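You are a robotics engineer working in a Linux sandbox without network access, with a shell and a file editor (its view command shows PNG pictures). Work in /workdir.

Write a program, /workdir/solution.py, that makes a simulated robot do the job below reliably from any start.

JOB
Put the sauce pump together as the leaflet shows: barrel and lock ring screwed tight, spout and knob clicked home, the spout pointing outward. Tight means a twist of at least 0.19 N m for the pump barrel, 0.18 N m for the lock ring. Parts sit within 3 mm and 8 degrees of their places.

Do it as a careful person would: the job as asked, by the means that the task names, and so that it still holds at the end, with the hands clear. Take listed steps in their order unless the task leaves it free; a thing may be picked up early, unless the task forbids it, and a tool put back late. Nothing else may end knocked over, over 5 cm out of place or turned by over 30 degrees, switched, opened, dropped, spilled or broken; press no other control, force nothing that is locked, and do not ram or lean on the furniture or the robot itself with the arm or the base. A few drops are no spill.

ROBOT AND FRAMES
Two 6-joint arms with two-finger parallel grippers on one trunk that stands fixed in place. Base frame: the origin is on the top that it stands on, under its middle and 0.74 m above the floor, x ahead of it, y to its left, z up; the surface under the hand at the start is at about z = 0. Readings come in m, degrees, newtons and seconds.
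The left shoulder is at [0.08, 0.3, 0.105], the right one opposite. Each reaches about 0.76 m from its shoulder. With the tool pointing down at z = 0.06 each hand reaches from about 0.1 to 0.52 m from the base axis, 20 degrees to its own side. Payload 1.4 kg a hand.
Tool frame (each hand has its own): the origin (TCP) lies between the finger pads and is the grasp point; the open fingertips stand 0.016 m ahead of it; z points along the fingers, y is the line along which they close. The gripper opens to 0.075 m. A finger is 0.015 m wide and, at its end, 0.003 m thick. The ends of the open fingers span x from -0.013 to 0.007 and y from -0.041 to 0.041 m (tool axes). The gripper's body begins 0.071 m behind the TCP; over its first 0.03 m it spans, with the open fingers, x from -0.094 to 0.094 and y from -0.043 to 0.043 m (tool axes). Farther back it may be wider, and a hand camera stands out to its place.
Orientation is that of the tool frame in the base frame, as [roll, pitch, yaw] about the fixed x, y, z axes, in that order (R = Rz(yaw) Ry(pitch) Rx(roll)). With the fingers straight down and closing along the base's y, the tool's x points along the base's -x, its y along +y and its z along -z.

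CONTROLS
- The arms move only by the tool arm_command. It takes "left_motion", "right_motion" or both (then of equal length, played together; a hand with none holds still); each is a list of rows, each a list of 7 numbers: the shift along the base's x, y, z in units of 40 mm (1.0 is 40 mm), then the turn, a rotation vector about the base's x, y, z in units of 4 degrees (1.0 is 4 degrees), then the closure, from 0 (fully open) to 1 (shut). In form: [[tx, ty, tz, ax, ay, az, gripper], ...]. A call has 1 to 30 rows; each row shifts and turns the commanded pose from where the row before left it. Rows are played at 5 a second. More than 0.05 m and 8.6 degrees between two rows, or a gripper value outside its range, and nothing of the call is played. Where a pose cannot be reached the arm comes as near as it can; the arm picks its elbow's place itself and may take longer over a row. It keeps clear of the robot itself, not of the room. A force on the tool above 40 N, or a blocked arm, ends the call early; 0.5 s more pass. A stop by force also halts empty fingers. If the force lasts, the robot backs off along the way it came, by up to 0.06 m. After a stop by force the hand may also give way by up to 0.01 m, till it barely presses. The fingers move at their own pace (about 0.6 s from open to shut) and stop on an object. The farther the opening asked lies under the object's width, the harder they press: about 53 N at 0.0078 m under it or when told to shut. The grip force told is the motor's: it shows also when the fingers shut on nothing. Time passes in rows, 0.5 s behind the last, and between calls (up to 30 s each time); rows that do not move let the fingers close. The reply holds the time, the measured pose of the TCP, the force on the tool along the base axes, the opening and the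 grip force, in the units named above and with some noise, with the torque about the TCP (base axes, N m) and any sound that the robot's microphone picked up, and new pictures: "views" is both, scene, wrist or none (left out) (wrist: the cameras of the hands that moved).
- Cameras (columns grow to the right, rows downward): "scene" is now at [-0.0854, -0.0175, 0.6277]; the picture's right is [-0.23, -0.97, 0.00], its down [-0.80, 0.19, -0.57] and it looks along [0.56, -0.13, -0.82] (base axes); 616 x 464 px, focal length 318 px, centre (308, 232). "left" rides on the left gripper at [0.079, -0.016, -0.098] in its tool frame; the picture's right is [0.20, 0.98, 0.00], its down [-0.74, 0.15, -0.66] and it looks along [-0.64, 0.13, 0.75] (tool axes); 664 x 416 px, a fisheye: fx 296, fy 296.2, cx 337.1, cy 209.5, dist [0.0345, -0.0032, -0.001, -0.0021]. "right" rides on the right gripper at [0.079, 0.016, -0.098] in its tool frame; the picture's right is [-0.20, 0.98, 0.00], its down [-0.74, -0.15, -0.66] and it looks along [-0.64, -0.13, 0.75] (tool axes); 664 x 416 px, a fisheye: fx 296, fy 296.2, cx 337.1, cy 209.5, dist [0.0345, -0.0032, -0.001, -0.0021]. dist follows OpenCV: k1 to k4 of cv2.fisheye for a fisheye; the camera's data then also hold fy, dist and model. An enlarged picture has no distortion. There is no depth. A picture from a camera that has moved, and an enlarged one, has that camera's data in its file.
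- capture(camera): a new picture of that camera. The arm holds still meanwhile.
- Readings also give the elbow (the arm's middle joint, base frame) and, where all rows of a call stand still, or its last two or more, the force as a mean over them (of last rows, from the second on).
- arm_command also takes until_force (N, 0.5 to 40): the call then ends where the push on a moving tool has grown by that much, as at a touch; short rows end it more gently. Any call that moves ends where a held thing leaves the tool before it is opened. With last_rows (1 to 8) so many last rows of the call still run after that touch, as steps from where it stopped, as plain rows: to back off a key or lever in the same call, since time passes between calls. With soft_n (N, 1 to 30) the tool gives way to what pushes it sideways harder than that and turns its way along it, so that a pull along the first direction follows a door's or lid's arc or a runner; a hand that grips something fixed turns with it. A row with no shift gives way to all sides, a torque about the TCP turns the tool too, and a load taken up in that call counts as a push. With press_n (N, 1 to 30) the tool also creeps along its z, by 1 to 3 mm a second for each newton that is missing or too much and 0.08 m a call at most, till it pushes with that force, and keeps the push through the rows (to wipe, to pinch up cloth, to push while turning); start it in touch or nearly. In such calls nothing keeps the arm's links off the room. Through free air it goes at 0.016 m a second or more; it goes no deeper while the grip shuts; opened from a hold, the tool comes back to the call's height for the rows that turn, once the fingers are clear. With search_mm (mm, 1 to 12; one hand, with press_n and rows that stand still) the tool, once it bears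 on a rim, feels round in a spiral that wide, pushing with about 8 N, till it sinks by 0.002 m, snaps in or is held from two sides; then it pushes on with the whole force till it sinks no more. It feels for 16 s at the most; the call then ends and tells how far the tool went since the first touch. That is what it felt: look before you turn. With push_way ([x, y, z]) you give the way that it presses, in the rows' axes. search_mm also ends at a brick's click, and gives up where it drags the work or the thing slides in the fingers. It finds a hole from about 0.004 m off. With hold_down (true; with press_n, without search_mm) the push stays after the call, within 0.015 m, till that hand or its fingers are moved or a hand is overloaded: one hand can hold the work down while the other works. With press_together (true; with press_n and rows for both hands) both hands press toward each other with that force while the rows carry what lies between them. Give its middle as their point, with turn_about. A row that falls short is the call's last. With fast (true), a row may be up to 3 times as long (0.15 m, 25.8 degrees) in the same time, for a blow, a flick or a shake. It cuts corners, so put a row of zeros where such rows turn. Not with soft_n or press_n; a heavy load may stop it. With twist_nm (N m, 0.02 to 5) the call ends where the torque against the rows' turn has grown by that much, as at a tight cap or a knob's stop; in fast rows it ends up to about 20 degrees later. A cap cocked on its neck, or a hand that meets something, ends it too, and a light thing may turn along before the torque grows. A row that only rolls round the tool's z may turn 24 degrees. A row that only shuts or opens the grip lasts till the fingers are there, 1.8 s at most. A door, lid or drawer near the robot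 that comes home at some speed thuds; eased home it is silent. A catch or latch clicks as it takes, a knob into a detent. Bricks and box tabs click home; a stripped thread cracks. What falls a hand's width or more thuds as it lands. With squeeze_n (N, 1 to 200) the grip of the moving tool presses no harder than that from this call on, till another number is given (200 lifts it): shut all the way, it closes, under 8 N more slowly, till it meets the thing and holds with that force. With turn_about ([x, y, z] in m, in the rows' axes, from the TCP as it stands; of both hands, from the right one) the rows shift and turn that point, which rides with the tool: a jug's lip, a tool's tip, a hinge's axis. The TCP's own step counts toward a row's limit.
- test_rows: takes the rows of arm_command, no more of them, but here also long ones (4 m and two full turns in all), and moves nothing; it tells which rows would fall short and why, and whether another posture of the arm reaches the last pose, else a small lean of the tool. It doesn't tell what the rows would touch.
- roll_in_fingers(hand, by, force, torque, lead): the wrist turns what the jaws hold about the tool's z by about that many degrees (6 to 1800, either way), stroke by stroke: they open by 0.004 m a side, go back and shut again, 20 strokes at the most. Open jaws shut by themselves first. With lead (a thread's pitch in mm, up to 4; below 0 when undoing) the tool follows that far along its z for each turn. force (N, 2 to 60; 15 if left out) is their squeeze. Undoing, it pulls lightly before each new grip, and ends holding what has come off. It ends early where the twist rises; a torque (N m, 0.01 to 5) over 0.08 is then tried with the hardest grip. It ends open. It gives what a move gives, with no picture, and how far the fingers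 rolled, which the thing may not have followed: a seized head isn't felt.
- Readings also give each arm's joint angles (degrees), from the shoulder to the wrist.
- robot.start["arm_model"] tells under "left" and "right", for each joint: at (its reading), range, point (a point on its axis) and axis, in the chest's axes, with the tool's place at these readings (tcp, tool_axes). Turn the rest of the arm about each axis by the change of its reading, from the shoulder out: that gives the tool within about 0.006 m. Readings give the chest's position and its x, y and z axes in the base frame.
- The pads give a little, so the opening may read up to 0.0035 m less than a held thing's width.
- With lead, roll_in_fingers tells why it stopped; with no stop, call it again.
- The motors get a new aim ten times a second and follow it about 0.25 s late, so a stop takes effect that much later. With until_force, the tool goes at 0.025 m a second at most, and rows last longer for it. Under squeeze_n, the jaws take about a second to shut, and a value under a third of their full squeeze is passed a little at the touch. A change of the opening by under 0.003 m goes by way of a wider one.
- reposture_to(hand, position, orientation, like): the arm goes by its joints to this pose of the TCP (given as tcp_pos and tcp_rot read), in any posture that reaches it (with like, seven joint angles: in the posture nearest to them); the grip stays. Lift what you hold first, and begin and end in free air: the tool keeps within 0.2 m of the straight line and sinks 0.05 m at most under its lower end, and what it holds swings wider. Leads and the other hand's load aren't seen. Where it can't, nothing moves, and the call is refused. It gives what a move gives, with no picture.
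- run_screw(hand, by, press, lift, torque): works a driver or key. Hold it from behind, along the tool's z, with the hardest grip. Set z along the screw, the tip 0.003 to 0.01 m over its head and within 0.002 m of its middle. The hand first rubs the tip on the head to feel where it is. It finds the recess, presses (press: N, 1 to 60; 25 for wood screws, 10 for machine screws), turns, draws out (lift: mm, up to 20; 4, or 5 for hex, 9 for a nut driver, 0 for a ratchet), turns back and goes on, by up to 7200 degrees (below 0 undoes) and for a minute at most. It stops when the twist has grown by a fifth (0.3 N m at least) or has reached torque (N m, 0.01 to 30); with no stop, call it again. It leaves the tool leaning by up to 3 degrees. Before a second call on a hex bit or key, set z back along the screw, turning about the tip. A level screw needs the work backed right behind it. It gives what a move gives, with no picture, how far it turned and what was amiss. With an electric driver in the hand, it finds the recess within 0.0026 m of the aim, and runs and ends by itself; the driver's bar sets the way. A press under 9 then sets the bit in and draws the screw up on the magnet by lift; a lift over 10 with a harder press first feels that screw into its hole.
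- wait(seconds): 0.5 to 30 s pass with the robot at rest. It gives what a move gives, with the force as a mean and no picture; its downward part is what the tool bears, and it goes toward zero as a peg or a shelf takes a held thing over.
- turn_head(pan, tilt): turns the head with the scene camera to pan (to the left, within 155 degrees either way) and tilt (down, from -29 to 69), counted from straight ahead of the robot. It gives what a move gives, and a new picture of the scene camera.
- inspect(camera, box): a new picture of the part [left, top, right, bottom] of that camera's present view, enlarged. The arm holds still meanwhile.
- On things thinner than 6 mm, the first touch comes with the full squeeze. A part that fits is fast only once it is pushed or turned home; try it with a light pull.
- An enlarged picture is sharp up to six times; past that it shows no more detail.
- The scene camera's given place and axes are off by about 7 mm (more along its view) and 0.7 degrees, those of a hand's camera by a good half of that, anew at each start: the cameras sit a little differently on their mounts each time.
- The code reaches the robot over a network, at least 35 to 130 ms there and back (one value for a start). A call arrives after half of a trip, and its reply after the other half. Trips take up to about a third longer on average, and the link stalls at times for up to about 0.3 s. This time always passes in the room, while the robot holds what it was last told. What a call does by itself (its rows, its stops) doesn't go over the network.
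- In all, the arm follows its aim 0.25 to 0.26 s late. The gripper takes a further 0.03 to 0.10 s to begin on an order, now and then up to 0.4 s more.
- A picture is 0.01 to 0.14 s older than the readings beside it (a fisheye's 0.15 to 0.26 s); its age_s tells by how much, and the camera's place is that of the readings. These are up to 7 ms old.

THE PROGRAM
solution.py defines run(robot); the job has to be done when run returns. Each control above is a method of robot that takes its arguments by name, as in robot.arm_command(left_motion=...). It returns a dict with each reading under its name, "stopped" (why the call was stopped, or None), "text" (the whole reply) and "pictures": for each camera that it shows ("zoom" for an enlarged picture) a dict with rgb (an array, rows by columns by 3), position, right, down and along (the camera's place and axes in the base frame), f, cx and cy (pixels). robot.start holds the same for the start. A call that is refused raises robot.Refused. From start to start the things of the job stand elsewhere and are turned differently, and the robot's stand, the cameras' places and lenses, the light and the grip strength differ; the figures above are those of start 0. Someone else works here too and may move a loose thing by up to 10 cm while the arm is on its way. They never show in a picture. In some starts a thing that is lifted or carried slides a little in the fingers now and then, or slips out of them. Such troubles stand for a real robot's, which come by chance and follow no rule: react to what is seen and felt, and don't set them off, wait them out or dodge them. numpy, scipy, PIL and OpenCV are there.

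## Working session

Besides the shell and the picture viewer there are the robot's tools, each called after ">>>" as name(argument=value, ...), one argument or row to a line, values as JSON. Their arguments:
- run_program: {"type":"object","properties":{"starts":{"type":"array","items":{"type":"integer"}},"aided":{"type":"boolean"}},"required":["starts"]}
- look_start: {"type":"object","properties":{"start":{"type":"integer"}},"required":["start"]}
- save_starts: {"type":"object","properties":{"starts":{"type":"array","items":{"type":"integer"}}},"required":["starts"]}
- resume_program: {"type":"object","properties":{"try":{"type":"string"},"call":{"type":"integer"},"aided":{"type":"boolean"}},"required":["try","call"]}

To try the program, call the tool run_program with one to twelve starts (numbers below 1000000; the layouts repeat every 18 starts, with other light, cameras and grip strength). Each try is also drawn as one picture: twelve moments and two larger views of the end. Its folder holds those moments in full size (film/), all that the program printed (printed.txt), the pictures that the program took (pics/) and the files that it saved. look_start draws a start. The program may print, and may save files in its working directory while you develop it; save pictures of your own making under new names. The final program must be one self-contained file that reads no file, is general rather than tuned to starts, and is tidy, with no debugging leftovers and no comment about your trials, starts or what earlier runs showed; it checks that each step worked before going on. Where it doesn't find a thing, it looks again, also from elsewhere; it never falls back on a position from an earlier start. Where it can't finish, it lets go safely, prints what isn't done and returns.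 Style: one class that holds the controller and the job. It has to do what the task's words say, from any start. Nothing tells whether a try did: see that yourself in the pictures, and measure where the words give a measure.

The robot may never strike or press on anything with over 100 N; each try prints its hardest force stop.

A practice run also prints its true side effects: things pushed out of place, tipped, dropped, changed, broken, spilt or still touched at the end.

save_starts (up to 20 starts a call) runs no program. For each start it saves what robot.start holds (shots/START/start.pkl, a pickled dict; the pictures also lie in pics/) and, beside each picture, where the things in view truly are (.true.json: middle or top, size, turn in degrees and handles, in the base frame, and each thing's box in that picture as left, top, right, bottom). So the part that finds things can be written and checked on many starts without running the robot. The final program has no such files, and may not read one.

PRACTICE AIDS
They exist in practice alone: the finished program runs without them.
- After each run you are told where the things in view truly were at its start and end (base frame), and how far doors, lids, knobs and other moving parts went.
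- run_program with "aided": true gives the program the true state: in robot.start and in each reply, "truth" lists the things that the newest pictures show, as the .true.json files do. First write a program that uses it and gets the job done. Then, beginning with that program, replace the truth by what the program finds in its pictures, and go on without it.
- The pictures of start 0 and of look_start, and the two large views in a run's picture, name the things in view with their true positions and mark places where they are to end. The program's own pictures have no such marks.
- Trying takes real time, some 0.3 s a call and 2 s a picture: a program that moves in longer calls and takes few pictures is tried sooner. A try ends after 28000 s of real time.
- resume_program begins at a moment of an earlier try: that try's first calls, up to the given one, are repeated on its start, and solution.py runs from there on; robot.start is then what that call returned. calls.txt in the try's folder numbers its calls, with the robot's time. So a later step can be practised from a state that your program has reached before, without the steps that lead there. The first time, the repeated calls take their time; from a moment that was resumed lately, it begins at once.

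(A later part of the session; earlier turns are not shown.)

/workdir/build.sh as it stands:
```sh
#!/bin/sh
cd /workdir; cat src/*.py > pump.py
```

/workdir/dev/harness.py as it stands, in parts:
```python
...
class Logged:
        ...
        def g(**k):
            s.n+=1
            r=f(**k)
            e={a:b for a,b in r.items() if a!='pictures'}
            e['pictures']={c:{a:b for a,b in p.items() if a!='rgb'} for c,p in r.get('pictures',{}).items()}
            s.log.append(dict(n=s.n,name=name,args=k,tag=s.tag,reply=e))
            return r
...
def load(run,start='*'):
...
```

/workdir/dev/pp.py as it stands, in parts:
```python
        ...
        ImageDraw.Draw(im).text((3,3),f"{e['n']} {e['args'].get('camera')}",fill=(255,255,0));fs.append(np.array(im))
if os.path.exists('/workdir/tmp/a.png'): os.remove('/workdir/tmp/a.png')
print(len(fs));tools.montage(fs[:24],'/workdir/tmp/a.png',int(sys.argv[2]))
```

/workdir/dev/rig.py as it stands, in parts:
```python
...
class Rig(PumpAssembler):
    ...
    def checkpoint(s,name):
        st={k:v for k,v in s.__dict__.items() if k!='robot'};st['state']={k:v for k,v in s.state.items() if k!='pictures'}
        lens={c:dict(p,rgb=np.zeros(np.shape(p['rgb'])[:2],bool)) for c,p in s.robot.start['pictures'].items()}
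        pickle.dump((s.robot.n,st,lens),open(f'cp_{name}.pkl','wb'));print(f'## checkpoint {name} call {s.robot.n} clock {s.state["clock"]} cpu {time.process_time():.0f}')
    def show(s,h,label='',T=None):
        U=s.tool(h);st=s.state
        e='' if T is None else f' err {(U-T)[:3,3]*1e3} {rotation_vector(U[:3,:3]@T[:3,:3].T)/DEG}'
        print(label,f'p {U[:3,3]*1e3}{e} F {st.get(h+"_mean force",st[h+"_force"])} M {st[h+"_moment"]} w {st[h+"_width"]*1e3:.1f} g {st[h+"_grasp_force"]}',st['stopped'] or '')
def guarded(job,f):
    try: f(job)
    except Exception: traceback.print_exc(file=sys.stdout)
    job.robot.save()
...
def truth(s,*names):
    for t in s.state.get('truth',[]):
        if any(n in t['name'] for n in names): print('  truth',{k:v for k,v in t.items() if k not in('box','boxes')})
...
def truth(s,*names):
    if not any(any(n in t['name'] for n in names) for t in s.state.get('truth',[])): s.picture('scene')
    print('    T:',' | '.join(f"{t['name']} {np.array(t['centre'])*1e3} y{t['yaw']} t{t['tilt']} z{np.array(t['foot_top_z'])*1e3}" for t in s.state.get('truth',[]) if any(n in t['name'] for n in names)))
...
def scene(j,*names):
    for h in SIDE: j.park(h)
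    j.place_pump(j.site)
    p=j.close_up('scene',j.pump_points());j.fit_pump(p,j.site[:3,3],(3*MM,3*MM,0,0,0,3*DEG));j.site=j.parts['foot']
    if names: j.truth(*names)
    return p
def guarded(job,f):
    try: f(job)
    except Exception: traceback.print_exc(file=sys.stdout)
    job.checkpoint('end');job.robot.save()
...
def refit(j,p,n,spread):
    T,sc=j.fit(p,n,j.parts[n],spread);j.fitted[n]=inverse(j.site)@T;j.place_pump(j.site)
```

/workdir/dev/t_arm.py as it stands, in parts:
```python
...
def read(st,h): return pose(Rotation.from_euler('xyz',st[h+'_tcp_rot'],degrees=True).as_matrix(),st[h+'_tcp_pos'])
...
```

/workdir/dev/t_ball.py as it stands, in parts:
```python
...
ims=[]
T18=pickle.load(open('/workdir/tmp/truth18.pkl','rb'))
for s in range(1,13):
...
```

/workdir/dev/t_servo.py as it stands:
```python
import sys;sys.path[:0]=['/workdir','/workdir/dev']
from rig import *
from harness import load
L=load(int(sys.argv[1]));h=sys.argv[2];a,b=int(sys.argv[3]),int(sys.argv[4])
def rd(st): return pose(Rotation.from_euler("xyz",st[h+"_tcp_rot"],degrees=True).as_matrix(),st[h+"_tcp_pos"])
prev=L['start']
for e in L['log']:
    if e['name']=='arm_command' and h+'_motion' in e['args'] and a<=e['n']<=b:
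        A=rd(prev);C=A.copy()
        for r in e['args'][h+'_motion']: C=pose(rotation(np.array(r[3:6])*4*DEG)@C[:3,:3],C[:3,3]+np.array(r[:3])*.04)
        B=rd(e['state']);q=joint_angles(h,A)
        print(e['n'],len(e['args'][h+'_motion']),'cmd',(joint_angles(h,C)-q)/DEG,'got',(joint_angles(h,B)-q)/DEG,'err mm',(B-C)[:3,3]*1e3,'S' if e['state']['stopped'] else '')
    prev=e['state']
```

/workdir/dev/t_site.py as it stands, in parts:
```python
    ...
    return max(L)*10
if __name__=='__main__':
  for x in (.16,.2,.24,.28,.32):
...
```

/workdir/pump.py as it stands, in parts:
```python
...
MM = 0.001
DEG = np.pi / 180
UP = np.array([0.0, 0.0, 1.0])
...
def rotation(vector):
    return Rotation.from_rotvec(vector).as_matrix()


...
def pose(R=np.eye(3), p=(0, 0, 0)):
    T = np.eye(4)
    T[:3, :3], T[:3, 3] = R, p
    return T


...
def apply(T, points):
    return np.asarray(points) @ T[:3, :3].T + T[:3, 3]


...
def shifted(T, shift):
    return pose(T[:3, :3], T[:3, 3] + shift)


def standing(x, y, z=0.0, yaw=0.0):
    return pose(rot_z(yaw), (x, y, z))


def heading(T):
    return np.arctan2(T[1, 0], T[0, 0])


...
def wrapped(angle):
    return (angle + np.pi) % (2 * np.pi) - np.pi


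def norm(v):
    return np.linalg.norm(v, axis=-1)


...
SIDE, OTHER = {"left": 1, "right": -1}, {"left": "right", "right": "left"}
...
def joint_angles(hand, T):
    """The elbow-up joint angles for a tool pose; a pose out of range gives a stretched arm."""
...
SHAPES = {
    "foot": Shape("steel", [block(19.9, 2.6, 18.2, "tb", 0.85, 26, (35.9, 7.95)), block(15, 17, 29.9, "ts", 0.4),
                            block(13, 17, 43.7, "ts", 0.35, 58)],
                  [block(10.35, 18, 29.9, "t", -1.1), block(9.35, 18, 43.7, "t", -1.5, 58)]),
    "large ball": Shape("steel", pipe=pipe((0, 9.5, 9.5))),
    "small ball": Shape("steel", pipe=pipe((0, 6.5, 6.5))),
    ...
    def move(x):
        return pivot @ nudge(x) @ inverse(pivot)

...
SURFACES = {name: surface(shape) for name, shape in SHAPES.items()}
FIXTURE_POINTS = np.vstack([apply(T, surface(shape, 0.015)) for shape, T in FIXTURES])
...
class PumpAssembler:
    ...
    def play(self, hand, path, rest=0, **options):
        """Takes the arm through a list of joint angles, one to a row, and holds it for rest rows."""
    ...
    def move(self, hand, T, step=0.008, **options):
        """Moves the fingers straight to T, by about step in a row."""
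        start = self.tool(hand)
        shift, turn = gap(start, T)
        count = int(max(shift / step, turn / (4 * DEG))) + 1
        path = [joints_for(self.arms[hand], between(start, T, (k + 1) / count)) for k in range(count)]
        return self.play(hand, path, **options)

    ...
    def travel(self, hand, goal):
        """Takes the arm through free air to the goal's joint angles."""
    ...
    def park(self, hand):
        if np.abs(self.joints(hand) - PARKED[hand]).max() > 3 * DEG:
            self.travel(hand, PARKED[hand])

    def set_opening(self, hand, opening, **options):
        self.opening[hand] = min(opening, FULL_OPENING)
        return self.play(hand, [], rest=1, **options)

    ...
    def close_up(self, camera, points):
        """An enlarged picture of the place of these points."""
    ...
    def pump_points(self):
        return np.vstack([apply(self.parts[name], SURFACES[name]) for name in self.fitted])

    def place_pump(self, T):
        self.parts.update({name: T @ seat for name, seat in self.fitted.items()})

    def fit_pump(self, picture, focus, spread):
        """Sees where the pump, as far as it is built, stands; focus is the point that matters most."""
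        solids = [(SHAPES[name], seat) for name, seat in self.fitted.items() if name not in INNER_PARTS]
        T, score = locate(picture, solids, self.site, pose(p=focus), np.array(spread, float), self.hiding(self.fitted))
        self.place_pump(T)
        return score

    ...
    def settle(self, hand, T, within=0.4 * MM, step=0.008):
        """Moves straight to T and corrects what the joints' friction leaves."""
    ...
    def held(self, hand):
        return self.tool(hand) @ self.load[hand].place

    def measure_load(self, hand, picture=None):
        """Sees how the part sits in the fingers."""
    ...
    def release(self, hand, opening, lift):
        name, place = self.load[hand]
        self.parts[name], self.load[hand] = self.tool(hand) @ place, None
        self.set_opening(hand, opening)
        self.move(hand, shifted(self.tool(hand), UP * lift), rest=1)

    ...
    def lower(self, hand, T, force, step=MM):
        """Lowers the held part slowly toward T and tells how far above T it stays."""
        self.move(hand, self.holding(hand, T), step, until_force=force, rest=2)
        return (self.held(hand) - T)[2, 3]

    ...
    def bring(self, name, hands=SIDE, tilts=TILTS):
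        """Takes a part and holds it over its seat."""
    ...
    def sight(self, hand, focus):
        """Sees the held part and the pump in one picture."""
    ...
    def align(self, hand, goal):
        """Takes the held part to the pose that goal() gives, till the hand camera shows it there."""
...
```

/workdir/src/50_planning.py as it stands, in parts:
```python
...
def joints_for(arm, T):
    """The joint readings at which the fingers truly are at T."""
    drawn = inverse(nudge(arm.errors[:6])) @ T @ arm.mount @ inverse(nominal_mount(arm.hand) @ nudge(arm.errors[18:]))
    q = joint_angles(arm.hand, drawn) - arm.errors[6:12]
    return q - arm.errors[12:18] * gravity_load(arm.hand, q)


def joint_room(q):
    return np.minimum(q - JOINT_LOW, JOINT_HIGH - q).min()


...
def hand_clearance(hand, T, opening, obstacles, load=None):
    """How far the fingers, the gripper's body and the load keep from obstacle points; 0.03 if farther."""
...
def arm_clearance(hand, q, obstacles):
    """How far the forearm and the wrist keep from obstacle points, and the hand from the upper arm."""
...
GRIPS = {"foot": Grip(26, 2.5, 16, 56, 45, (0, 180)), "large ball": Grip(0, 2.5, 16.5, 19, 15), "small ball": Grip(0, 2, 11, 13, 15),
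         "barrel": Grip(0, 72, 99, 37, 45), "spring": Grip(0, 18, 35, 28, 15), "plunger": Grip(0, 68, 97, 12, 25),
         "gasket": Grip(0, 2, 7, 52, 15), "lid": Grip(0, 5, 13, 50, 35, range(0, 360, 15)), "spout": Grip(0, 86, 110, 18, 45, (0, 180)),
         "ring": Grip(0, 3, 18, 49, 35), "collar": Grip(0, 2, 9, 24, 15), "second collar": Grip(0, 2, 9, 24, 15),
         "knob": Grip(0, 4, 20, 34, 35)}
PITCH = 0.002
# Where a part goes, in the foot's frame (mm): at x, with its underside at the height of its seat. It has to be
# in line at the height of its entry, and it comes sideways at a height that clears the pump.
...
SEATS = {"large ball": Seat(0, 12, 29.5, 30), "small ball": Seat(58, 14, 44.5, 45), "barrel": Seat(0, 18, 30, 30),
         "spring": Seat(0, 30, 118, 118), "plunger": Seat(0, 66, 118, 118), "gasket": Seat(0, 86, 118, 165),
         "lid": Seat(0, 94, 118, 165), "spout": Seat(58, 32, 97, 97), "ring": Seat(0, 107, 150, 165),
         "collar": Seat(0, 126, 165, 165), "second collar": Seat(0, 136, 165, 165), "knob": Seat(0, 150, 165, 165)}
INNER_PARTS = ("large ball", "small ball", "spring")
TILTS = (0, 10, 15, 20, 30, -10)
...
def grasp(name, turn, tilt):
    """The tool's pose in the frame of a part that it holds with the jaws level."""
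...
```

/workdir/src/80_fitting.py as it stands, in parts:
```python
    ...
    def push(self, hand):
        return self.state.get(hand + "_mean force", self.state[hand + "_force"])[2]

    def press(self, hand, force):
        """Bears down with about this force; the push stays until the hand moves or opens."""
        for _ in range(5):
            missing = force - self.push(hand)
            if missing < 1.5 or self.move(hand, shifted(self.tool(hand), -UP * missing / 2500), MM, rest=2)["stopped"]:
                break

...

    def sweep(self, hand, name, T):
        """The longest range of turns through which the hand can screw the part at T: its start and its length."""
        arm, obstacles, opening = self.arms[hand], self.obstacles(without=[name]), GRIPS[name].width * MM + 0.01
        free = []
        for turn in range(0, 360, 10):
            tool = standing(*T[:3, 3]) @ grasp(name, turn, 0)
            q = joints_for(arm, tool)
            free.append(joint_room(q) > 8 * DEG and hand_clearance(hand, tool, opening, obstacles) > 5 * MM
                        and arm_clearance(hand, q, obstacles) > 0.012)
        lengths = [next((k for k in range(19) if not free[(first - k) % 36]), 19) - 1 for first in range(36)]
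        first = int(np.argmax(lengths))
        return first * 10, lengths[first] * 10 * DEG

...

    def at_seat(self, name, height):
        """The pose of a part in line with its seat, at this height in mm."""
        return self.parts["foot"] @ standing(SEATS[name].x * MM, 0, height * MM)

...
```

```bash
cd /workdir && python3 - <<'E'
p='src/80_fitting.py';s=open(p).read()
a=s.index('    def sweep(self');b=s.index('    def at_seat(self')
s=s[:a]+'''    def sweep(self, hand, name, tilt):
        """The longest range of turns through which the hand can screw the part: its start and its length in degrees."""
        arm, obstacles, opening = self.arms[hand], self.obstacles(without=[name]), GRIPS[name].width * MM + 0.009
        free = []
        for turn in range(0, 360, 10):
            tool = standing(*self.parts[name][:3, 3]) @ grasp(name, turn, tilt)
            q, high = joints_for(arm, tool), obstacles[obstacles[:, 2] > tool[2, 3] - 0.018]
            free.append(joint_room(q) > 4 * DEG and abs(q[5]) < 100 * DEG and hand_clearance(hand, tool, opening, high) > 6 * MM
                        and arm_clearance(hand, q, obstacles) > 0.012)
        lengths = [next((k for k in range(19) if not free[(first - k) % 36]), 19) - 1 for first in range(36)]
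        first = int(np.argmax(lengths))
        return first * 10, lengths[first] * 10

    def regrip(self, hand, name, turn, tilt):
        """Sees where the pump has got to, and shuts the open fingers on one of its parts."""
        self.play(hand, [], rest=1)
        focus, points = self.parts[name][:3, 3], self.pump_points()
        picture = self.close_up(hand, points[norm(points - focus) < 0.09])
        self.fit_pump(picture, focus, (2 * MM, 2 * MM, 0.3 * MM, 0.1 * DEG, 0.1 * DEG, 2 * DEG))
        self.site = standing(*self.parts["foot"][:2, 3], 0, heading(self.parts["foot"]))
        self.settle(hand, standing(*self.parts[name][:3, 3]) @ grasp(name, turn, tilt), 0.6 * MM)
        self.set_opening(hand, 0, squeeze_n=GRIPS[name].force)
        self.play(hand, [], rest=2)

    def screw(self, name):
        """Screws a part that rests on its thread down, stroke by stroke, and tightens it."""
        ways = [(hand, tilt, *self.sweep(hand, name, tilt)) for hand in SIDE for tilt in (0, 5, 10, 15)]
        hand, tilt, first, length = max(ways, key=lambda way: way[3] - 4 * way[1])
        print(ways, hand, tilt)
        opening, total = GRIPS[name].width * MM + 0.009, 0
        self.park(OTHER[hand])
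        self.set_opening(hand, opening + 0.004)
        self.travel(hand, joints_for(self.arms[hand], standing(*self.parts[name][:3, 3] + UP * 0.012) @ grasp(name, first, tilt)))
        for stroke in range(20):
            self.regrip(hand, name, first, tilt)
            self.press(hand, 5)
            axis = self.parts[name][:3, 3]
            turned = -self.turn(hand, axis, -length * DEG, PITCH * length / 360, twist_nm=0.15)
            total += turned
            self.show(hand,f'stroke {stroke} {turned/DEG:.0f} total {total/DEG:.0f} site {self.site[:2,3]*1e3} {heading(self.site)/DEG:.1f}')
            snug = self.state["stopped"]
            self.fitted[name] = shifted(self.fitted[name], -UP * PITCH * turned / (2 * np.pi))
            self.set_opening(hand, opening)
            back = turned - snug_turn(length) if snug else turned
            self.turn(hand, axis, back, step=8 * DEG)
            if snug:
                break
        self.regrip(hand, name, first - snug_turn(length) / DEG, tilt)
        return hand

'''+s[b:]
open(p,'w').write(s)
p='src/50_planning.py';s=open(p).read()
s+='''

def snug_turn(length):
    return max(length / 2 - 20, 0) * DEG
'''
open(p,'w').write(s)
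E
sh build.sh; cat > solution.py <<'E'
import sys; sys.path.insert(0,'/workdir/dev')
from rig import *
def go(j):
    n='ring';j.verbose=False;j.play('left',[],rest=1)
    h=j.screw(n);j.checkpoint('snug');j.truth('foot','ring')
    j.press(h,25);j.show(h,'pressed');y0=heading(j.tool(h))
    for k in range(11):
        j.turn(h,j.parts[n][:3,3],-4*DEG,step=2*DEG);r=j.state
        j.picture('scene');t={t['name']:t for t in j.state['truth']}
        print(f'{wrapped(heading(j.tool(h))-y0)/DEG:.1f} Mz',r[h+'_moment'][2],'Fz',j.push(h),[(t[k]['yaw'],t[k]['foot_top_z'][0]) for k in ('lock ring','valve foot') if k in t],r.get('heard',''))
def run(robot): guarded(Rig(robot,(31,'ringon')),go)
E
```

```text
(no output)
```

>>> resume_program(
  try="031_start0",
  call=585,
  aided=true,
)

```text
start 0: the program ran to its end; ended at 1248 s after 120 calls; force stops 0; side effects: lock ring is still touched; picture: runs/032_start0/film.png
truly, at the start (base frame, m): valve foot middle [0.172, 0.018, 0.022], turned -99.0 degrees; large ball middle [0.241, -0.008, 0.01], turned -103.0 degrees; small ball middle [0.322, -0.217, 0.007], turned 2.0 degrees; return spring middle [0.173, -0.191, 0.018], turned -171.0 degrees; plunger middle [0.254, -0.063, 0.05], turned -151.0 degrees; lid gasket middle [0.319, 0.005, 0.004], turned 174.0 degrees; pump lid middle [0.426, 0.031, 0.007], turned -89.0 degrees; portion collar middle [0.406, -0.236, 0.005], turned -87.0 degrees; portion collar middle [0.352, -0.323, 0.005], turned 129.0 degrees; pump barrel middle [0.283, 0.142, 0.05], turned 43.0 degrees; spout tube middle [0.403, -0.129, 0.068], turned 6.0 degrees; lock ring middle [0.521, -0.269, 0.009], turned 26.0 degrees; plunger knob middle [0.273, -0.35,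 0.012], turned 17.0 degrees; jet strainer middle [0.391, -0.453, 0.016], turned 90.0 degrees; jet strainer middle [0.347, -0.453, 0.016], turned 90.0 degrees; jet strainer middle [0.303, -0.453, 0.016], turned 90.0 degrees
truly, at the end (base frame, m): valve foot middle [0.174, 0.015, 0.022], turned 54.0 degrees; plunger middle [0.159, -0.006, 0.116], turned -155.0 degrees; pump lid middle [0.174, 0.014, 0.101], turned 54.0 degrees; portion collar middle [0.406, -0.236, 0.005], turned -87.0 degrees; portion collar middle [0.352, -0.323, 0.005], turned 129.0 degrees; spout tube middle [0.208, 0.062, 0.097], turned 54.0 degrees; lock ring middle [0.159, -0.006, 0.117], turned 65.0 degrees; plunger knob middle [0.273, -0.35, 0.012], turned 17.0 degrees; drying block middle [0.323, -0.137, 0.017], turned -84.0 degrees; jet strainer middle [0.259, -0.497, 0.016], turned 90.0 degrees; jet strainer middle [0.259, -0.453, 0.016], turned 90.0 degrees; spray header middle [0.305, -0.72, 0.02], turned -90.0 degrees; jet strainer middle [0.303, -0.497, 0.016], turned 90.0 degrees; jet strainer middle [0.303, -0.453, 0.016], turned 90.0 degrees; strainer block middle [0.325, -0.475, 0.007], turned -90.0 degrees; jet strainer middle [0.347, -0.497, 0.016], turned 90.0 degrees
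resumed at 585 drift 0.0002828427124746026
[('left', 0, 10, 180), ('left', 5, 10, 180), ('left', 10, 330, 140), ('left', 15, 330, 130), ('right', 0, 110, 70), ('right', 5, 160, 180), ('right', 10, 170, 150), ('right', 15, 170, 140)] left 0
stroke 0 180 total 180 site [157.3   -9.23] 77.2 p [158.39  -9.5  131.54] F [0.83, -3.56, 4.68] M [0.44, 0.24, 0.1] w 48.7 g 30.7 
stroke 1 180 total 360 site [158.12  -9.25] 77.3 p [158.52 -10.02 131.31] F [-1.34, 0.39, 5.6] M [-0.02, 0.08, 0.03] w 49.0 g 31.5 
stroke 2 180 total 539 site [157.87  -9.18] 77.0 p [157.04  -9.69 129.4 ] F [-0.17, -2.3, 7.45] M [0.21, 0.22, 0.03] w 48.9 g 31.9 
stroke 3 180 total 720 site [156.99  -8.91] 76.5 p [156.93  -9.58 129.11] F [0.53, -0.18, 0.7] M [0.12, 0.11, -0.01] w 48.9 g 31.3 
stroke 4 180 total 899 site [156.63  -8.79] 76.6 p [157.62  -9.47 128.82] F [-0.04, -2.05, 6.97] M [0.13, 0.14, 0.05] w 48.8 g 31.1 
stroke 5 180 total 1079 site [156.79  -8.8 ] 76.4 p [157.35  -8.83 126.35] F [0.29, -4.53, 7.14] M [0.64, 0.24, 0.08] w 48.8 g 31.7 
stroke 6 7 total 1086 site [156.61  -8.82] 76.4 p [155.96  -9.21 127.76] F [2.7, -1.5, 3.1] M [0.07, 0.16, -0.12] w 48.9 g 31.3 stopped in row 3 (left hand): the torque grew by the amount asked; the commanded pose is now the measured one
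## checkpoint snug call 679 clock 1221.1 cpu 11
    T: valve foot [165.  16.  22.] y72.0 t0 z[ 0. 44.] | lock ring [157.  -9. 118.] y96.0 t0 z[108. 127.]
pressed p [156.51  -7.53 123.45] F [0.78, -1.97, 23.79] M [0.04, -0.11, -0.01] w 48.6 g 32.0 
-2.8 Mz 0.16 Fz 22.53 [(94.0, 0.108), (72.0, 0.0)] 
-6.2 Mz 0.18 Fz 24.64 [(91.0, 0.108), (72.0, 0.0)] 
-9.8 Mz 0.32 Fz 23.72 [(88.0, 0.108), (72.0, 0.0)] 
-13.2 Mz 0.43 Fz 23.17 [(85.0, 0.108), (72.0, 0.0)] 
-17.8 Mz 0.36 Fz 23.73 [(85.0, 0.108), (72.0, 0.0)] 
-21.0 Mz 0.51 Fz 22.7 [(84.0, 0.108), (71.0, 0.0)] 
-24.5 Mz 0.51 Fz 21.95 [(80.0, 0.108), (69.0, 0.0)] 
-28.7 Mz 0.47 Fz 23.4 [(76.0, 0.108), (65.0, 0.0)] 
-33.0 Mz 0.51 Fz 22.75 [(72.0, 0.108), (61.0, 0.0)] 
-36.8 Mz 0.44 Fz 23.52 [(69.0, 0.108), (58.0, 0.0)] 
-40.7 Mz 0.59 Fz 22.26 [(65.0, 0.108), (55.0, 0.0)] 
## checkpoint end call 705 clock 1247.7 cpu 12
```

```bash
cd /workdir && sed -i 's/"ring": Seat(0, 107, 150, 165)/"ring": Seat(0, 107.5, 150, 165)/; s/"collar": Seat(0, 126, 165, 165), "second collar": Seat(0, 136, 165, 165)/"collar": Seat(0, 126.5, 165, 165), "second collar": Seat(0, 136.5, 165, 165)/' src/50_planning.py && sh build.sh; cat > solution.py <<'E'
import sys; sys.path.insert(0,'/workdir/dev')
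from rig import *
def go(j):
    h='left';j.verbose=False
    j.set_opening(h,.062);j.move(h,shifted(j.tool(h),UP*.02),rest=1)
    j.site=standing(.159,-.006,0,54*DEG);j.fitted['ring']=standing(0,0,.1075);j.place_pump(j.site);p=scene(j)
    j.verbose=True;refit(j,p,'ring',(.3*MM,.3*MM,MM,DEG,DEG,0));refit(j,p,'plunger',(.3*MM,.3*MM,.3*MM,2*DEG,2*DEG,0));j.verbose=False
    j.checkpoint('ring')
    rod=lambda z:pose(j.parts['foot'][:3,:3],apply(j.parts['plunger'],(0,0,.099))+(0,0,z*MM))
    for n in ('collar','second collar'):
        h,put=j.bring(n);j.measure_load(h)
        j.align(h,lambda:rod(3));j.show(h,'aligned')
        left=j.lower(h,j.at_seat(n,SEATS[n].height-2),6);j.show(h,f'left {left*1e3:.1f}');j.sight(h,rod(0)[:3,3])
        j.release(h,put.opening,.045);j.fitted[n]=standing(0,0,SEATS[n].height*MM);p=scene(j,'collar','plunger ')
        j.verbose=True;refit(j,p,n,(.3*MM,.3*MM,MM,DEG,DEG,0));j.verbose=False
    j.checkpoint('collars')
    n='knob';h,put=j.bring(n);j.measure_load(h)
    j.align(h,lambda:rod(3));j.show(h,'aligned');j.checkpoint('overknob')
def run(robot): guarded(Rig(robot,(32,'end')),go)
E
```

```text
(no output)
```

>>> resume_program(
  try="032_start0",
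  call=705,
  aided=true,
)

```text
start 0: the program ran to its end; ended at 1264 s after 5 calls; force stops 0; side effects: none; picture: runs/033_start0/film.png
truly, at the start (base frame, m): valve foot middle [0.172, 0.018, 0.022], turned -99.0 degrees; large ball middle [0.241, -0.008, 0.01], turned -103.0 degrees; small ball middle [0.322, -0.217, 0.007], turned 2.0 degrees; return spring middle [0.173, -0.191, 0.018], turned -171.0 degrees; plunger middle [0.254, -0.063, 0.05], turned -151.0 degrees; lid gasket middle [0.319, 0.005, 0.004], turned 174.0 degrees; pump lid middle [0.426, 0.031, 0.007], turned -89.0 degrees; portion collar middle [0.406, -0.236, 0.005], turned -87.0 degrees; portion collar middle [0.352, -0.323, 0.005], turned 129.0 degrees; pump barrel middle [0.283, 0.142, 0.05], turned 43.0 degrees; spout tube middle [0.403, -0.129, 0.068], turned 6.0 degrees; lock ring middle [0.521, -0.269, 0.009], turned 26.0 degrees; plunger knob middle [0.273, -0.35, 0.012], turned 17.0 degrees; jet strainer middle [0.391, -0.453, 0.016], turned 90.0 degrees; jet strainer middle [0.347, -0.453, 0.016], turned 90.0 degrees; jet strainer middle [0.303, -0.453, 0.016], turned 90.0 degrees
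truly, at the end (base frame, m): valve foot middle [0.173, 0.015, 0.022], turned 53.0 degrees; plunger middle [0.158, -0.006, 0.116], turned -157.0 degrees; pump lid middle [0.173, 0.014, 0.101], turned 53.0 degrees; portion collar middle [0.406, -0.236, 0.005], turned -87.0 degrees; portion collar middle [0.352, -0.323, 0.005], turned 129.0 degrees; pump barrel middle [0.158, -0.006, 0.068], turned -39.0 degrees; spout tube middle [0.208, 0.062, 0.097], turned 53.0 degrees; lock ring middle [0.158, -0.006, 0.117], turned 63.0 degrees; plunger knob middle [0.273, -0.35, 0.012], turned 17.0 degrees; jet strainer middle [0.259, -0.497, 0.016], turned 90.0 degrees; jet strainer middle [0.259, -0.453, 0.016], turned 90.0 degrees; spray header middle [0.305, -0.72, 0.02], turned -90.0 degrees; jet strainer middle [0.303, -0.497, 0.016], turned 90.0 degrees; jet strainer middle [0.303, -0.453, 0.016], turned 90.0 degrees; strainer block middle [0.325, -0.475, 0.007], turned -90.0 degrees; jet strainer middle [0.347, -0.497, 0.016], turned 90.0 degrees
resumed at 705 drift 0.0013453624047073782
  [710] fit ring 0.54 at [158.2   -5.39 108.26] d [0.   0.03 0.76] w [-0.16 -0.65 -0.  ]
  [710] fit plunger 0.63 at [158.09  -5.54  65.99] d [-0.01  0.   -0.01] w [ 0.03  0.04 -0.  ]
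## checkpoint ring call 710 clock 1264.2 cpu 4
Traceback (most recent call last):
  File "/workdir/dev/rig.py", line 77, in guarded
    try: f(job)
         ~^^^^^
  File "solution.py", line 11, in go
    h,put=j.bring(n);j.measure_load(h)
          ~~~~~~~^^^
  File "/workdir/pump.py", line 1487, in bring
    hand, held, take, put = self.plan(name, self.at_seat(name, seat.height), lift, hands, tilts)
    ^^^^^^^^^^^^^^^^^^^^^
TypeError: cannot unpack non-iterable NoneType object
## checkpoint end call 710 clock 1264.2 cpu 121
```

```bash
cd /workdir && python3 - <<'E'
p='src/50_planning.py';s=open(p).read()
a=s.index('# Where a part goes');b=s.index('INNER_PARTS')
s=s[:a]+'''# Where a part goes, in the foot's frame: at x, with its underside at these heights (mm). It comes sideways at a
# height that clears the pump, has to be in line at its entry, is let go at another height and ends at its home.
Seat = namedtuple("Seat", "x clear entry let_go home")
SEATS = {"large ball": Seat(0, 30, 30, 29.5, 12), "small ball": Seat(58, 45, 45, 44.5, 18), "barrel": Seat(0, 30, 30, 24, 18),
         "spring": Seat(0, 118, 118, 103, 30), "plunger": Seat(0, 118, 118, 66, 66), "gasket": Seat(0, 165, 118, 86, 86),
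         "lid": Seat(0, 165, 118, 94, 94), "spout": Seat(58, 97, 97, 32, 32), "ring": Seat(0, 165, 150, 114, 108),
         "collar": Seat(0, 165, 165, 130, 127), "second collar": Seat(0, 165, 165, 140, 137), "knob": Seat(0, 165, 165, 150, 150)}
'''+s[b:]
open(p,'w').write(s)
p='src/80_fitting.py';s=open(p).read()
s=s.replace("seat.height","seat.let_go")
open(p,'w').write(s)
E
sh build.sh; cat > solution.py <<'E'
import sys; sys.path.insert(0,'/workdir/dev')
from rig import *
def go(j):
    j.verbose=False
    rod=lambda z:pose(j.parts['foot'][:3,:3],apply(j.parts['plunger'],(0,0,.099))+(0,0,z*MM))
    for n in ('collar','second collar'):
        h,put=j.bring(n);j.measure_load(h)
        j.align(h,lambda:rod(3));j.show(h,'aligned')
        left=j.lower(h,j.at_seat(n,SEATS[n].let_go),6);j.show(h,f'left {left*1e3:.1f}');j.sight(h,rod(0)[:3,3])
        j.release(h,put.opening,.045);j.fitted[n]=standing(0,0,SEATS[n].home*MM);p=scene(j,'collar')
        j.verbose=True;refit(j,p,n,(.3*MM,.3*MM,MM,DEG,DEG,0));j.verbose=False
    j.checkpoint('collars')
    n='knob';h,put=j.bring(n);j.measure_load(h)
    j.align(h,lambda:rod(3));j.show(h,'aligned');j.checkpoint('overknob')
def run(robot): guarded(Rig(robot,(33,'ring')),go)
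E
```

```text
(no output)
```

>>> resume_program(
  try="033_start0",
  call=710,
  aided=true,
)

```text
start 0: the program ran to its end; ended at 1438 s after 110 calls; force stops 0; side effects: plunger knob is still touched; picture: runs/034_start0/film.png
truly, at the start (base frame, m): valve foot middle [0.172, 0.018, 0.022], turned -99.0 degrees; large ball middle [0.241, -0.008, 0.01], turned -103.0 degrees; small ball middle [0.322, -0.217, 0.007], turned 2.0 degrees; return spring middle [0.173, -0.191, 0.018], turned -171.0 degrees; plunger middle [0.254, -0.063, 0.05], turned -151.0 degrees; lid gasket middle [0.319, 0.005, 0.004], turned 174.0 degrees; pump lid middle [0.426, 0.031, 0.007], turned -89.0 degrees; portion collar middle [0.406, -0.236, 0.005], turned -87.0 degrees; portion collar middle [0.352, -0.323, 0.005], turned 129.0 degrees; pump barrel middle [0.283, 0.142, 0.05], turned 43.0 degrees; spout tube middle [0.403, -0.129, 0.068], turned 6.0 degrees; lock ring middle [0.521, -0.269, 0.009], turned 26.0 degrees; plunger knob middle [0.273, -0.35, 0.012], turned 17.0 degrees; jet strainer middle [0.391, -0.453, 0.016], turned 90.0 degrees; jet strainer middle [0.347, -0.453, 0.016], turned 90.0 degrees; jet strainer middle [0.303, -0.453, 0.016], turned 90.0 degrees
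truly, at the end (base frame, m): valve foot middle [0.173, 0.015, 0.022], turned 53.0 degrees; plunger middle [0.158, -0.006, 0.116], turned -157.0 degrees; pump lid middle [0.173, 0.014, 0.101], turned 53.0 degrees; portion collar middle [0.158, -0.006, 0.132], turned -20.0 degrees; portion collar middle [0.158, -0.006, 0.142], turned -147.0 degrees; spout tube middle [0.208, 0.062, 0.097], turned 53.0 degrees; lock ring middle [0.158, -0.006, 0.117], turned 63.0 degrees; plunger knob middle [0.158, -0.006, 0.181], turned 115.0 degrees; drying block middle [0.323, -0.137, 0.017], turned -84.0 degrees
resumed at 710 drift 0.0006480740698407853
collar right tilt 15.0 merit [2.99 2.01]
   miss [0.69 1.54 0.38] 0.15077538161178056
   miss [ 0.25 -0.81 -0.05] 0.10362629309527843
   miss [-1.01 -2.15 -0.89] 0.1874028808605559
   miss [-0.18  0.39  0.18] 0.15922848440738963
aligned p [157.13 -10.84 187.29] F [-0.41, -1.47, -1.58] M [0.0, 0.0, 0.02] w 22.5 g 14.7 
left -1.1 p [158.66 -11.92 148.04] F [0.3, 1.77, 1.31] M [-0.04, -0.02, -0.02] w 22.5 g 14.3 
    T: portion collar [158.  -6. 132.] y-20.0 t0 z[127. 137.] | portion collar [ 352. -323.    5.] y129.0 t0 z[ 0. 10.]
  [757] fit collar 0.87 at [158.27  -5.46 127.09] d [ 0.05 -0.03  0.09] w [ 0.06 -0.35 -0.  ]
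second collar right tilt 15.0 merit [2.99 2.08]
   miss [ 1.41  1.02 -0.22] 0.5067851352984475
   miss [-0.3   0.02  0.19] 0.43166974678001613
aligned p [156.4  -10.57 186.99] F [-0.15, -1.19, -0.72] M [-0.01, -0.03, 0.04] w 22.9 g 14.2 
left -2.1 p [156.35 -11.93 156.73] F [0.34, 1.44, 1.13] M [0.04, 0.0, -0.03] w 22.9 g 14.7 
    T: portion collar [158.  -6. 132.] y-20.0 t0 z[127. 137.] | portion collar [158.  -6. 142.] y-147.0 t0 z[137. 147.]
  [795] fit second collar 0.77 at [158.13  -5.43 136.71] d [-0.03  0.02 -0.29] w [-0.09 -0.15 -0.  ]
## checkpoint collars call 795 clock 1402.9 cpu 20
knob right tilt 15.0 merit [2.96 2.59]
   miss [ 0.81  0.98 -0.24] 0.13141530769586113
   miss [-0.32 -0.29 -0.16] 0.24390800026532877
aligned p [157.03 -10.68 189.65] F [-0.07, 0.27, -0.14] M [0.02, 0.0, -0.01] w 33.0 g 31.1 
## checkpoint overknob call 820 clock 1437.8 cpu 26
## checkpoint end call 820 clock 1437.8 cpu 26
```

```bash
cd /workdir && cat > solution.py <<'E'
import sys; sys.path.insert(0,'/workdir/dev')
from rig import *
def go(j):
    h='right';j.verbose=False;T=j.tool(h)
    for k in range(14):
        r=j.play(h,[joints_for(j.arms[h],shifted(j.tool(h),-UP*d)) for d in (.001,.002,.003)],rest=2)
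        j.picture('scene');t={t['name']:t for t in j.state['truth']}
        print(f'z {j.held(h)[2,3]*1e3:.1f} F',r[h+'_mean force'],[(t[k]['foot_top_z']) for k in ('plunger','plunger knob') if k in t],r.get('heard',''),r['stopped'] or '')
        if j.push(h)>30: break
    j.set_opening(h,.05);j.move(h,shifted(j.tool(h),UP*.045),rest=2);j.load[h]=None;scene(j,'plunger','collar','foot')
def run(robot): guarded(Rig(robot,(34,'end')),go)
E
```

```text
(no output)
```

>>> resume_program(
  try="034_start0",
  call=820,
  aided=true,
)

```text
start 0: the program ran to its end; ended at 1475 s after 31 calls; force stops 0; side effects: none; picture: runs/035_start0/film.png
truly, at the start (base frame, m): valve foot middle [0.172, 0.018, 0.022], turned -99.0 degrees; large ball middle [0.241, -0.008, 0.01], turned -103.0 degrees; small ball middle [0.322, -0.217, 0.007], turned 2.0 degrees; return spring middle [0.173, -0.191, 0.018], turned -171.0 degrees; plunger middle [0.254, -0.063, 0.05], turned -151.0 degrees; lid gasket middle [0.319, 0.005, 0.004], turned 174.0 degrees; pump lid middle [0.426, 0.031, 0.007], turned -89.0 degrees; portion collar middle [0.406, -0.236, 0.005], turned -87.0 degrees; portion collar middle [0.352, -0.323, 0.005], turned 129.0 degrees; pump barrel middle [0.283, 0.142, 0.05], turned 43.0 degrees; spout tube middle [0.403, -0.129, 0.068], turned 6.0 degrees; lock ring middle [0.521, -0.269, 0.009], turned 26.0 degrees; plunger knob middle [0.273, -0.35, 0.012], turned 17.0 degrees; jet strainer middle [0.391, -0.453, 0.016], turned 90.0 degrees; jet strainer middle [0.347, -0.453, 0.016], turned 90.0 degrees; jet strainer middle [0.303, -0.453, 0.016], turned 90.0 degrees
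truly, at the end (base frame, m): valve foot middle [0.173, 0.015, 0.022], turned 53.0 degrees; pump lid middle [0.173, 0.014, 0.101], turned 53.0 degrees; portion collar middle [0.158, -0.005, 0.132], turned -20.0 degrees; portion collar middle [0.158, -0.005, 0.142], turned -147.0 degrees; pump barrel middle [0.158, -0.005, 0.068], turned -39.0 degrees; spout tube middle [0.208, 0.062, 0.097], turned 53.0 degrees; lock ring middle [0.158, -0.005, 0.117], turned 64.0 degrees; plunger knob middle [0.158, -0.005, 0.167], turned 115.0 degrees; jet strainer middle [0.259, -0.497, 0.016], turned 90.0 degrees; jet strainer middle [0.259, -0.453, 0.016], turned 90.0 degrees; spray header middle [0.305, -0.72, 0.02], turned -90.0 degrees; jet strainer middle [0.303, -0.497, 0.016], turned 90.0 degrees; jet strainer middle [0.303, -0.453, 0.016], turned 90.0 degrees; strainer block middle [0.325, -0.475, 0.007], turned -90.0 degrees; jet strainer middle [0.347, -0.497, 0.016], turned 90.0 degrees
resumed at 820 drift 0.0002449489742783181
z 164.1 F [0.1, 1.72, 1.0] [[0.066, 0.165], [0.165, 0.189]]  
z 162.0 F [-0.06, -1.25, -0.98] [[0.066, 0.165], [0.163, 0.186]]  
z 159.2 F [0.36, 1.69, 0.85] [[0.066, 0.165], [0.16, 0.184]]  
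z 155.8 F [-0.12, -0.02, -0.13] [[0.066, 0.165], [0.157, 0.18]]  
z 153.8 F [0.02, 0.38, 1.92] [[0.066, 0.165], [0.155, 0.178]] snap 
z 153.5 F [-0.51, 1.49, 8.95] [[0.066, 0.165], [0.155, 0.178]]  
z 153.0 F [-0.54, 0.43, 13.41] [[0.066, 0.165], [0.155, 0.178]]  
z 151.8 F [-1.02, -2.18, 19.01] [[0.066, 0.165], [0.155, 0.178]]  
z 149.9 F [-1.29, -2.1, 21.86] [[0.066, 0.165], [0.155, 0.178]]  
z 147.8 F [-1.68, -2.8, 23.74] [[0.066, 0.165], [0.155, 0.178]]  
z 146.5 F [-1.29, -3.24, 27.33] [[0.066, 0.165], [0.155, 0.178]]  
z 143.7 F [-1.52, -3.15, 29.26] [[0.066, 0.165], [0.155, 0.178]]  
z 142.9 F [-1.58, -4.06, 34.85] [[0.066, 0.165], [0.155, 0.178]]  
    T: valve foot [173.  15.  22.] y53.0 t0 z[ 0. 44.] | plunger [158.  -5. 116.] y-156.0 t0 z[ 66. 165.] | portion collar [158.  -5. 132.] y-20.0 t0 z[127. 137.] | portion collar [158.  -5. 142.] y-147.0 t0 z[137. 147.] | plunger knob [158.  -5. 167.] y115.0 t0 z[155. 178.]
## checkpoint end call 851 clock 1474.4 cpu 3
```

```bash
cd /workdir
cat > dev/t_servo2.py <<'E'
import sys;sys.path[:0]=['/workdir','/workdir/dev']
from rig import *
import io,contextlib
from harness import load
rows=[]
for run in (13,14,20,24,26,27,28,30,31,32,34):
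    try:
        with contextlib.redirect_stdout(io.StringIO()): L=load(run)
    except Exception as e: print(run,e);continue
    for h in SIDE:
        def rd(st): return pose(Rotation.from_euler("xyz",st[h+"_tcp_rot"],degrees=True).as_matrix(),st[h+"_tcp_pos"])
        prev=L['start'];hist=[]
        for e in L['log']:
            if e['name']=='arm_command' and h+'_motion' in e['args'] and h+'_tcp_rot' in prev:
                R=np.array(e['args'][h+'_motion']);A=rd(prev);C=A.copy()
                for r in R: C=pose(rotation(np.array(r[3:6])*4*DEG)@C[:3,:3],C[:3,3]+np.array(r[:3])*.04)
                B=rd(e['state']);q=joint_angles(h,A)
                d=(C-A)[:3,3]*1e3;g=(B-A)[:3,3]*1e3
                if np.abs(R[:,:6]).max()>0:
                    ok=len(e['args'])==1 and not e['state']['stopped'] and abs(e['state'][h+'_force'][2])<3.5
                    hist.append((d,g,(joint_angles(h,C)-q)/DEG,(joint_angles(h,B)-q)/DEG,len(R),ok,q/DEG))
                    if len(hist)>1 and ok and hist[-2][5] and len(R)==1 and norm(d)<3: rows.append((hist[-2],hist[-1]))
            prev=e['state']
print(len(rows))
d=np.array([b[0] for a,b in rows]);g=np.array([b[1] for a,b in rows]);pe=np.array([a[1]-a[0] for a,b in rows]);small=np.array([a[4]==1 and norm(a[0])<3 for a,b in rows])
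for m,t in ((small,'after small'),(~small,'after big')):
  print(t,m.sum())
  for k in range(3):
    c=np.linalg.lstsq(d[m][:,[k]],g[m][:,k],rcond=None)[0];print(' xyz'[k+1],'gain',c,'sd cmd',d[m][:,k].std().round(2),'sd res',(g[m][:,k]-c*d[m][:,k]).std().round(2))
  D=np.array([b[2] for a,b in rows])[m];G=np.array([b[3] for a,b in rows])[m];P=np.array([a[3] for a,b in rows])[m]
  for k in range(6):
    X=np.c_[D[:,k],np.sign(P[:,k])];c=np.linalg.lstsq(X,G[:,k],rcond=None)[0];print(' j',k+1,c,'sd cmd',D[:,k].std().round(2),'res',(G[:,k]-X@c).std().round(2))
pickle.dump(rows,open('/workdir/tmp/servo.pkl','wb'))
E
python3 dev/t_servo2.py; python3 dev/t_servo.py 34 right 728 752
```

```text
271
after small 199
x gain [1.03] sd cmd 0.63 sd res 0.54
y gain [1.16] sd cmd 0.69 sd res 0.6
z gain [1.12] sd cmd 0.66 sd res 0.58
 j 1 [1.14 0.03] sd cmd 0.13 res 0.12
 j 2 [1.06 0.06] sd cmd 0.23 res 0.19
 j 3 [1.21 0.09] sd cmd 0.36 res 0.3
 j 4 [1.06 0.05] sd cmd 0.26 res 0.22
 j 5 [0.87 0.02] sd cmd 0.15 res 0.14
 j 6 [1.01 0.05] sd cmd 0.17 res 0.15
after big 72
x gain [0.97] sd cmd 1.02 sd res 0.55
y gain [1.04] sd cmd 0.81 sd res 0.54
z gain [1.06] sd cmd 1.24 sd res 0.69
 j 1 [0.98 0.01] sd cmd 0.22 res 0.12
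 j 2 [1.15 0.05] sd cmd 0.22 res 0.2
 j 3 [ 1.17 -0.04] sd cmd 0.35 res 0.36
 j 4 [0.93 0.  ] sd cmd 0.35 res 0.28
 j 5 [1.04 0.04] sd cmd 0.16 res 0.15
 j 6 [0.77 0.05] sd cmd 0.27 res 0.19
picture count differs 22 21
729 1 cmd [-0.01 -0.52  0.66 -0.27 -0.09  0.02] got [-0.15  0.03 -0.03  0.13 -0.3  -0.06] err mm [0.58 1.17 0.27] 
730 1 cmd [ 0.14 -0.55  0.69 -0.4   0.22  0.07] got [-0.02 -1.06  1.26 -0.6  -0.05 -0.  ] err mm [-0.32 -1.63 -0.03] 
731 1 cmd [ 0.16  0.51 -0.57  0.2   0.27  0.07] got [ 0.17  0.16 -0.05 -0.02  0.03  0.06] err mm [-1.02 -0.93 -0.63] 
732 1 cmd [-0.01  0.34 -0.52  0.22  0.24  0.01] got [ 0.07  0.72 -1.16  0.49  0.4  -0.03] err mm [0.48 1.27 0.97] 
733 1 cmd [-0.07 -0.37  0.63 -0.27 -0.16  0.05] got [ 0.1   0.01  0.47 -0.18  0.07  0.08] err mm [-0.12  0.77 -1.23] 
734 1 cmd [-0.17 -0.38  0.17 -0.09 -0.23 -0.04] got [-0.09 -0.5   0.3  -0.08 -0.16 -0.07] err mm [-0.42 -0.53 -0.03] 
735 2 cmd [0. 0. 0. 0. 0. 0.] got [-0.   -0.07  0.07 -0.1  -0.01  0.  ] err mm [0.  0.1 0.1] 
737 1 cmd [ 0.03  0.14 -0.16 -0.   -0.09  0.05] got [ 0.11  0.33 -0.6   0.06  0.08  0.02] err mm [0.44 1.31 1.13] 
738 1 cmd [-0.09 -0.19  0.44 -0.06 -0.17  0.03] got [-0.3  -0.25  0.82 -0.34 -0.31  0.18] err mm [ 0.64 -0.29 -1.37] 
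739 1 cmd [ 0.22  0.06 -0.38  0.27  0.14 -0.14] got [ 0.05  0.03 -0.2   0.17 -0.01 -0.33] err mm [ 0.54 -0.29 -0.67] 
740 1 cmd [ 0.16  0.02 -0.18  0.1   0.15  0.18] got [ 0.19  0.17 -0.45  0.16  0.12  0.09] err mm [0.04 0.81 0.53] 
741 1 cmd [-0.03 -0.14  0.27 -0.06  0.03  0.09] got [ 0.03 -0.05  0.03  0.02  0.01  0.02] err mm [-0.16  0.61  0.63] 
742 1 cmd [-0.06 -0.09  0.24 -0.08  0.02  0.07] got [-0.07 -0.55  0.94 -0.18  0.03  0.3 ] err mm [-0.76 -2.29 -0.97] 
743 2 cmd [0. 0. 0. 0. 0. 0.] got [-0.01 -0.    0.03 -0.03  0.03  0.08] err mm [ 0.1  0.  -0.1] 
745 1 cmd [-0.02  0.39 -0.62  0.05  0.07 -0.04] got [ 0.12  0.43 -0.68  0.06 -0.01  0.03] err mm [-0.98  0.52  0.15] 
746 1 cmd [-0.14 -0.03  0.06 -0.    0.08 -0.07] got [-0.17 -0.01  0.01  0.   -0.02 -0.07] err mm [-0.08  0.22  0.15] 
747 2 cmd [0. 0. 0. 0. 0. 0.] got [0. 0. 0. 0. 0. 0.] err mm [0. 0. 0.] 
749 30 cmd [ 0.2  -1.31  8.19 -6.8   0.14  0.17] got [-0.02 -1.13  8.15 -6.72  0.03 -0.03] err mm [ 0.97 -0.31 -0.78] 
750 11 cmd [ 0.06 -0.23  2.26 -2.    0.04  0.05] got [-0.16 -0.37  2.51 -2.24 -0.03 -0.06] err mm [ 1.03 -0.39 -0.4 ] 
751 2 cmd [0. 0. 0. 0. 0. 0.] got [0. 0. 0. 0. 0. 0.] err mm [0. 0. 0.] 
```

```bash
cd /workdir && python3 - <<'E'
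import sys;sys.path[:0]=['/workdir','/workdir/dev']
from rig import *
t=pickle.load(open('tmp/truth18.pkl','rb'));print(type(t), list(t.keys())[:20] if isinstance(t,dict) else len(t))
e=t[0] if not isinstance(t,dict) else t[list(t)[0]];print(str(e)[:600])
W,walls,fr=pickle.load(open('tmp/world1.pkl','rb'));print(W.keys(),fr)
E
```

```text
<class 'dict'> [0, 1, 2, 3, 4, 5, 6, 7, 8, 9, 10, 11, 12, 13, 14, 15, 16, 17]
[{'name': 'valve foot', 'centre': [0.172, 0.018, 0.022], 'size': [0.112, 0.056, 0.044], 'yaw': -99.0, 'tilt': 0, 'foot_top_z': [0.0, 0.044]}, {'name': 'large ball', 'centre': [0.241, -0.008, 0.01], 'size': [0.019, 0.019, 0.019], 'yaw': -103.0, 'tilt': 0, 'foot_top_z': [0.0, 0.019]}, {'name': 'small ball', 'centre': [0.322, -0.217, 0.007], 'size': [0.013, 0.013, 0.013], 'yaw': 2.0, 'tilt': 0, 'foot_top_z': [0.0, 0.013], 'box': [413, -9, 435, 11]}, {'name': 'return spring', 'centre': [0.173, -0.191, 0.018], 'size': [0.029, 0.029, 0.036], 'yaw': -171.0, 'tilt': 0, 'foot_top_z': [0.0, 0.036]}, {'n
dict_keys(['lid', 'stand', 'spout', 'barrel', 'foot', 'plunger', 'gasket', 'knob', 'ring', 'collar', 'second collar', 'spring', 'large ball', 'small ball']) [ 0.35  0.16 -0.    0.27  0.57]
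```

```bash
cd /workdir && cat > dev/worlds.py <<'E'
import sys;sys.path[:0]=['/workdir','/workdir/dev']
from rig import *
TRUE={'valve foot':'foot','large ball':'large ball','small ball':'small ball','pump barrel':'barrel','return spring':'spring','plunger':'plunger','lid gasket':'gasket','pump lid':'lid','lock ring':'ring','portion collar':'collar','plunger knob':'knob','spout tube':'spout'}
OFF={'foot':-.026,'lid':-.025,'spout':-.0275}
T18=pickle.load(open('/workdir/tmp/truth18.pkl','rb'))
def world(s):
    W={}
    for t in T18[s]:
        n=TRUE.get(t['name'])
        if n is None: continue
        if n in W and n=='collar': n='second collar'
        W[n]=standing(*t['centre'][:2],0,t['yaw']*DEG)@standing(OFF.get(n,0),0)
    if 'spout' in W: W['stand']=W['spout']@standing(.001,0);W['spout']=shifted(W['spout'],UP*.004)
    return W
COL={'steel':(150,150,150),'wire':(255,150,0),'white':(255,255,255),'red':(0,0,255),'black':(20,20,20),'yellow':(0,220,255),'green':(0,160,0)}
def draw(W,extra=(),label='',k=380):
    im=np.full((int(.65*k),int(1.1*k),3),(110,90,80),np.uint8)
    px=lambda p:(int((.55-p[1])*k),int((.6-p[0])*k))
    for p in FIXTURE_POINTS: cv2.circle(im,px(p),1,(60,60,60),-1)
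    for n,T in W.items():
        for p in apply(T,SURFACES[n]): cv2.circle(im,px(p),1,COL[SHAPES[n].colour] if n!='barrel' else (255,0,255),-1)
    for p in extra: cv2.circle(im,px(p),1,(255,255,0),-1)
    cv2.putText(im,label,(3,14),0,.5,(255,255,255),1);return im
if __name__=='__main__':
    ims=[draw(world(s),[(x,y,0) for x in (.16,.28) for y in np.arange(-.06,.061,.01)],f'{s} n={len(world(s))}') for s in range(18)]
    cv2.imwrite('/workdir/tmp/a.png',np.vstack([np.hstack([np.pad(i,((2,2),(2,2),(0,0))) for i in ims[r*3:r*3+3]]) for r in range(6)]))
E
python3 dev/worlds.py
```

```text
(no output)
```

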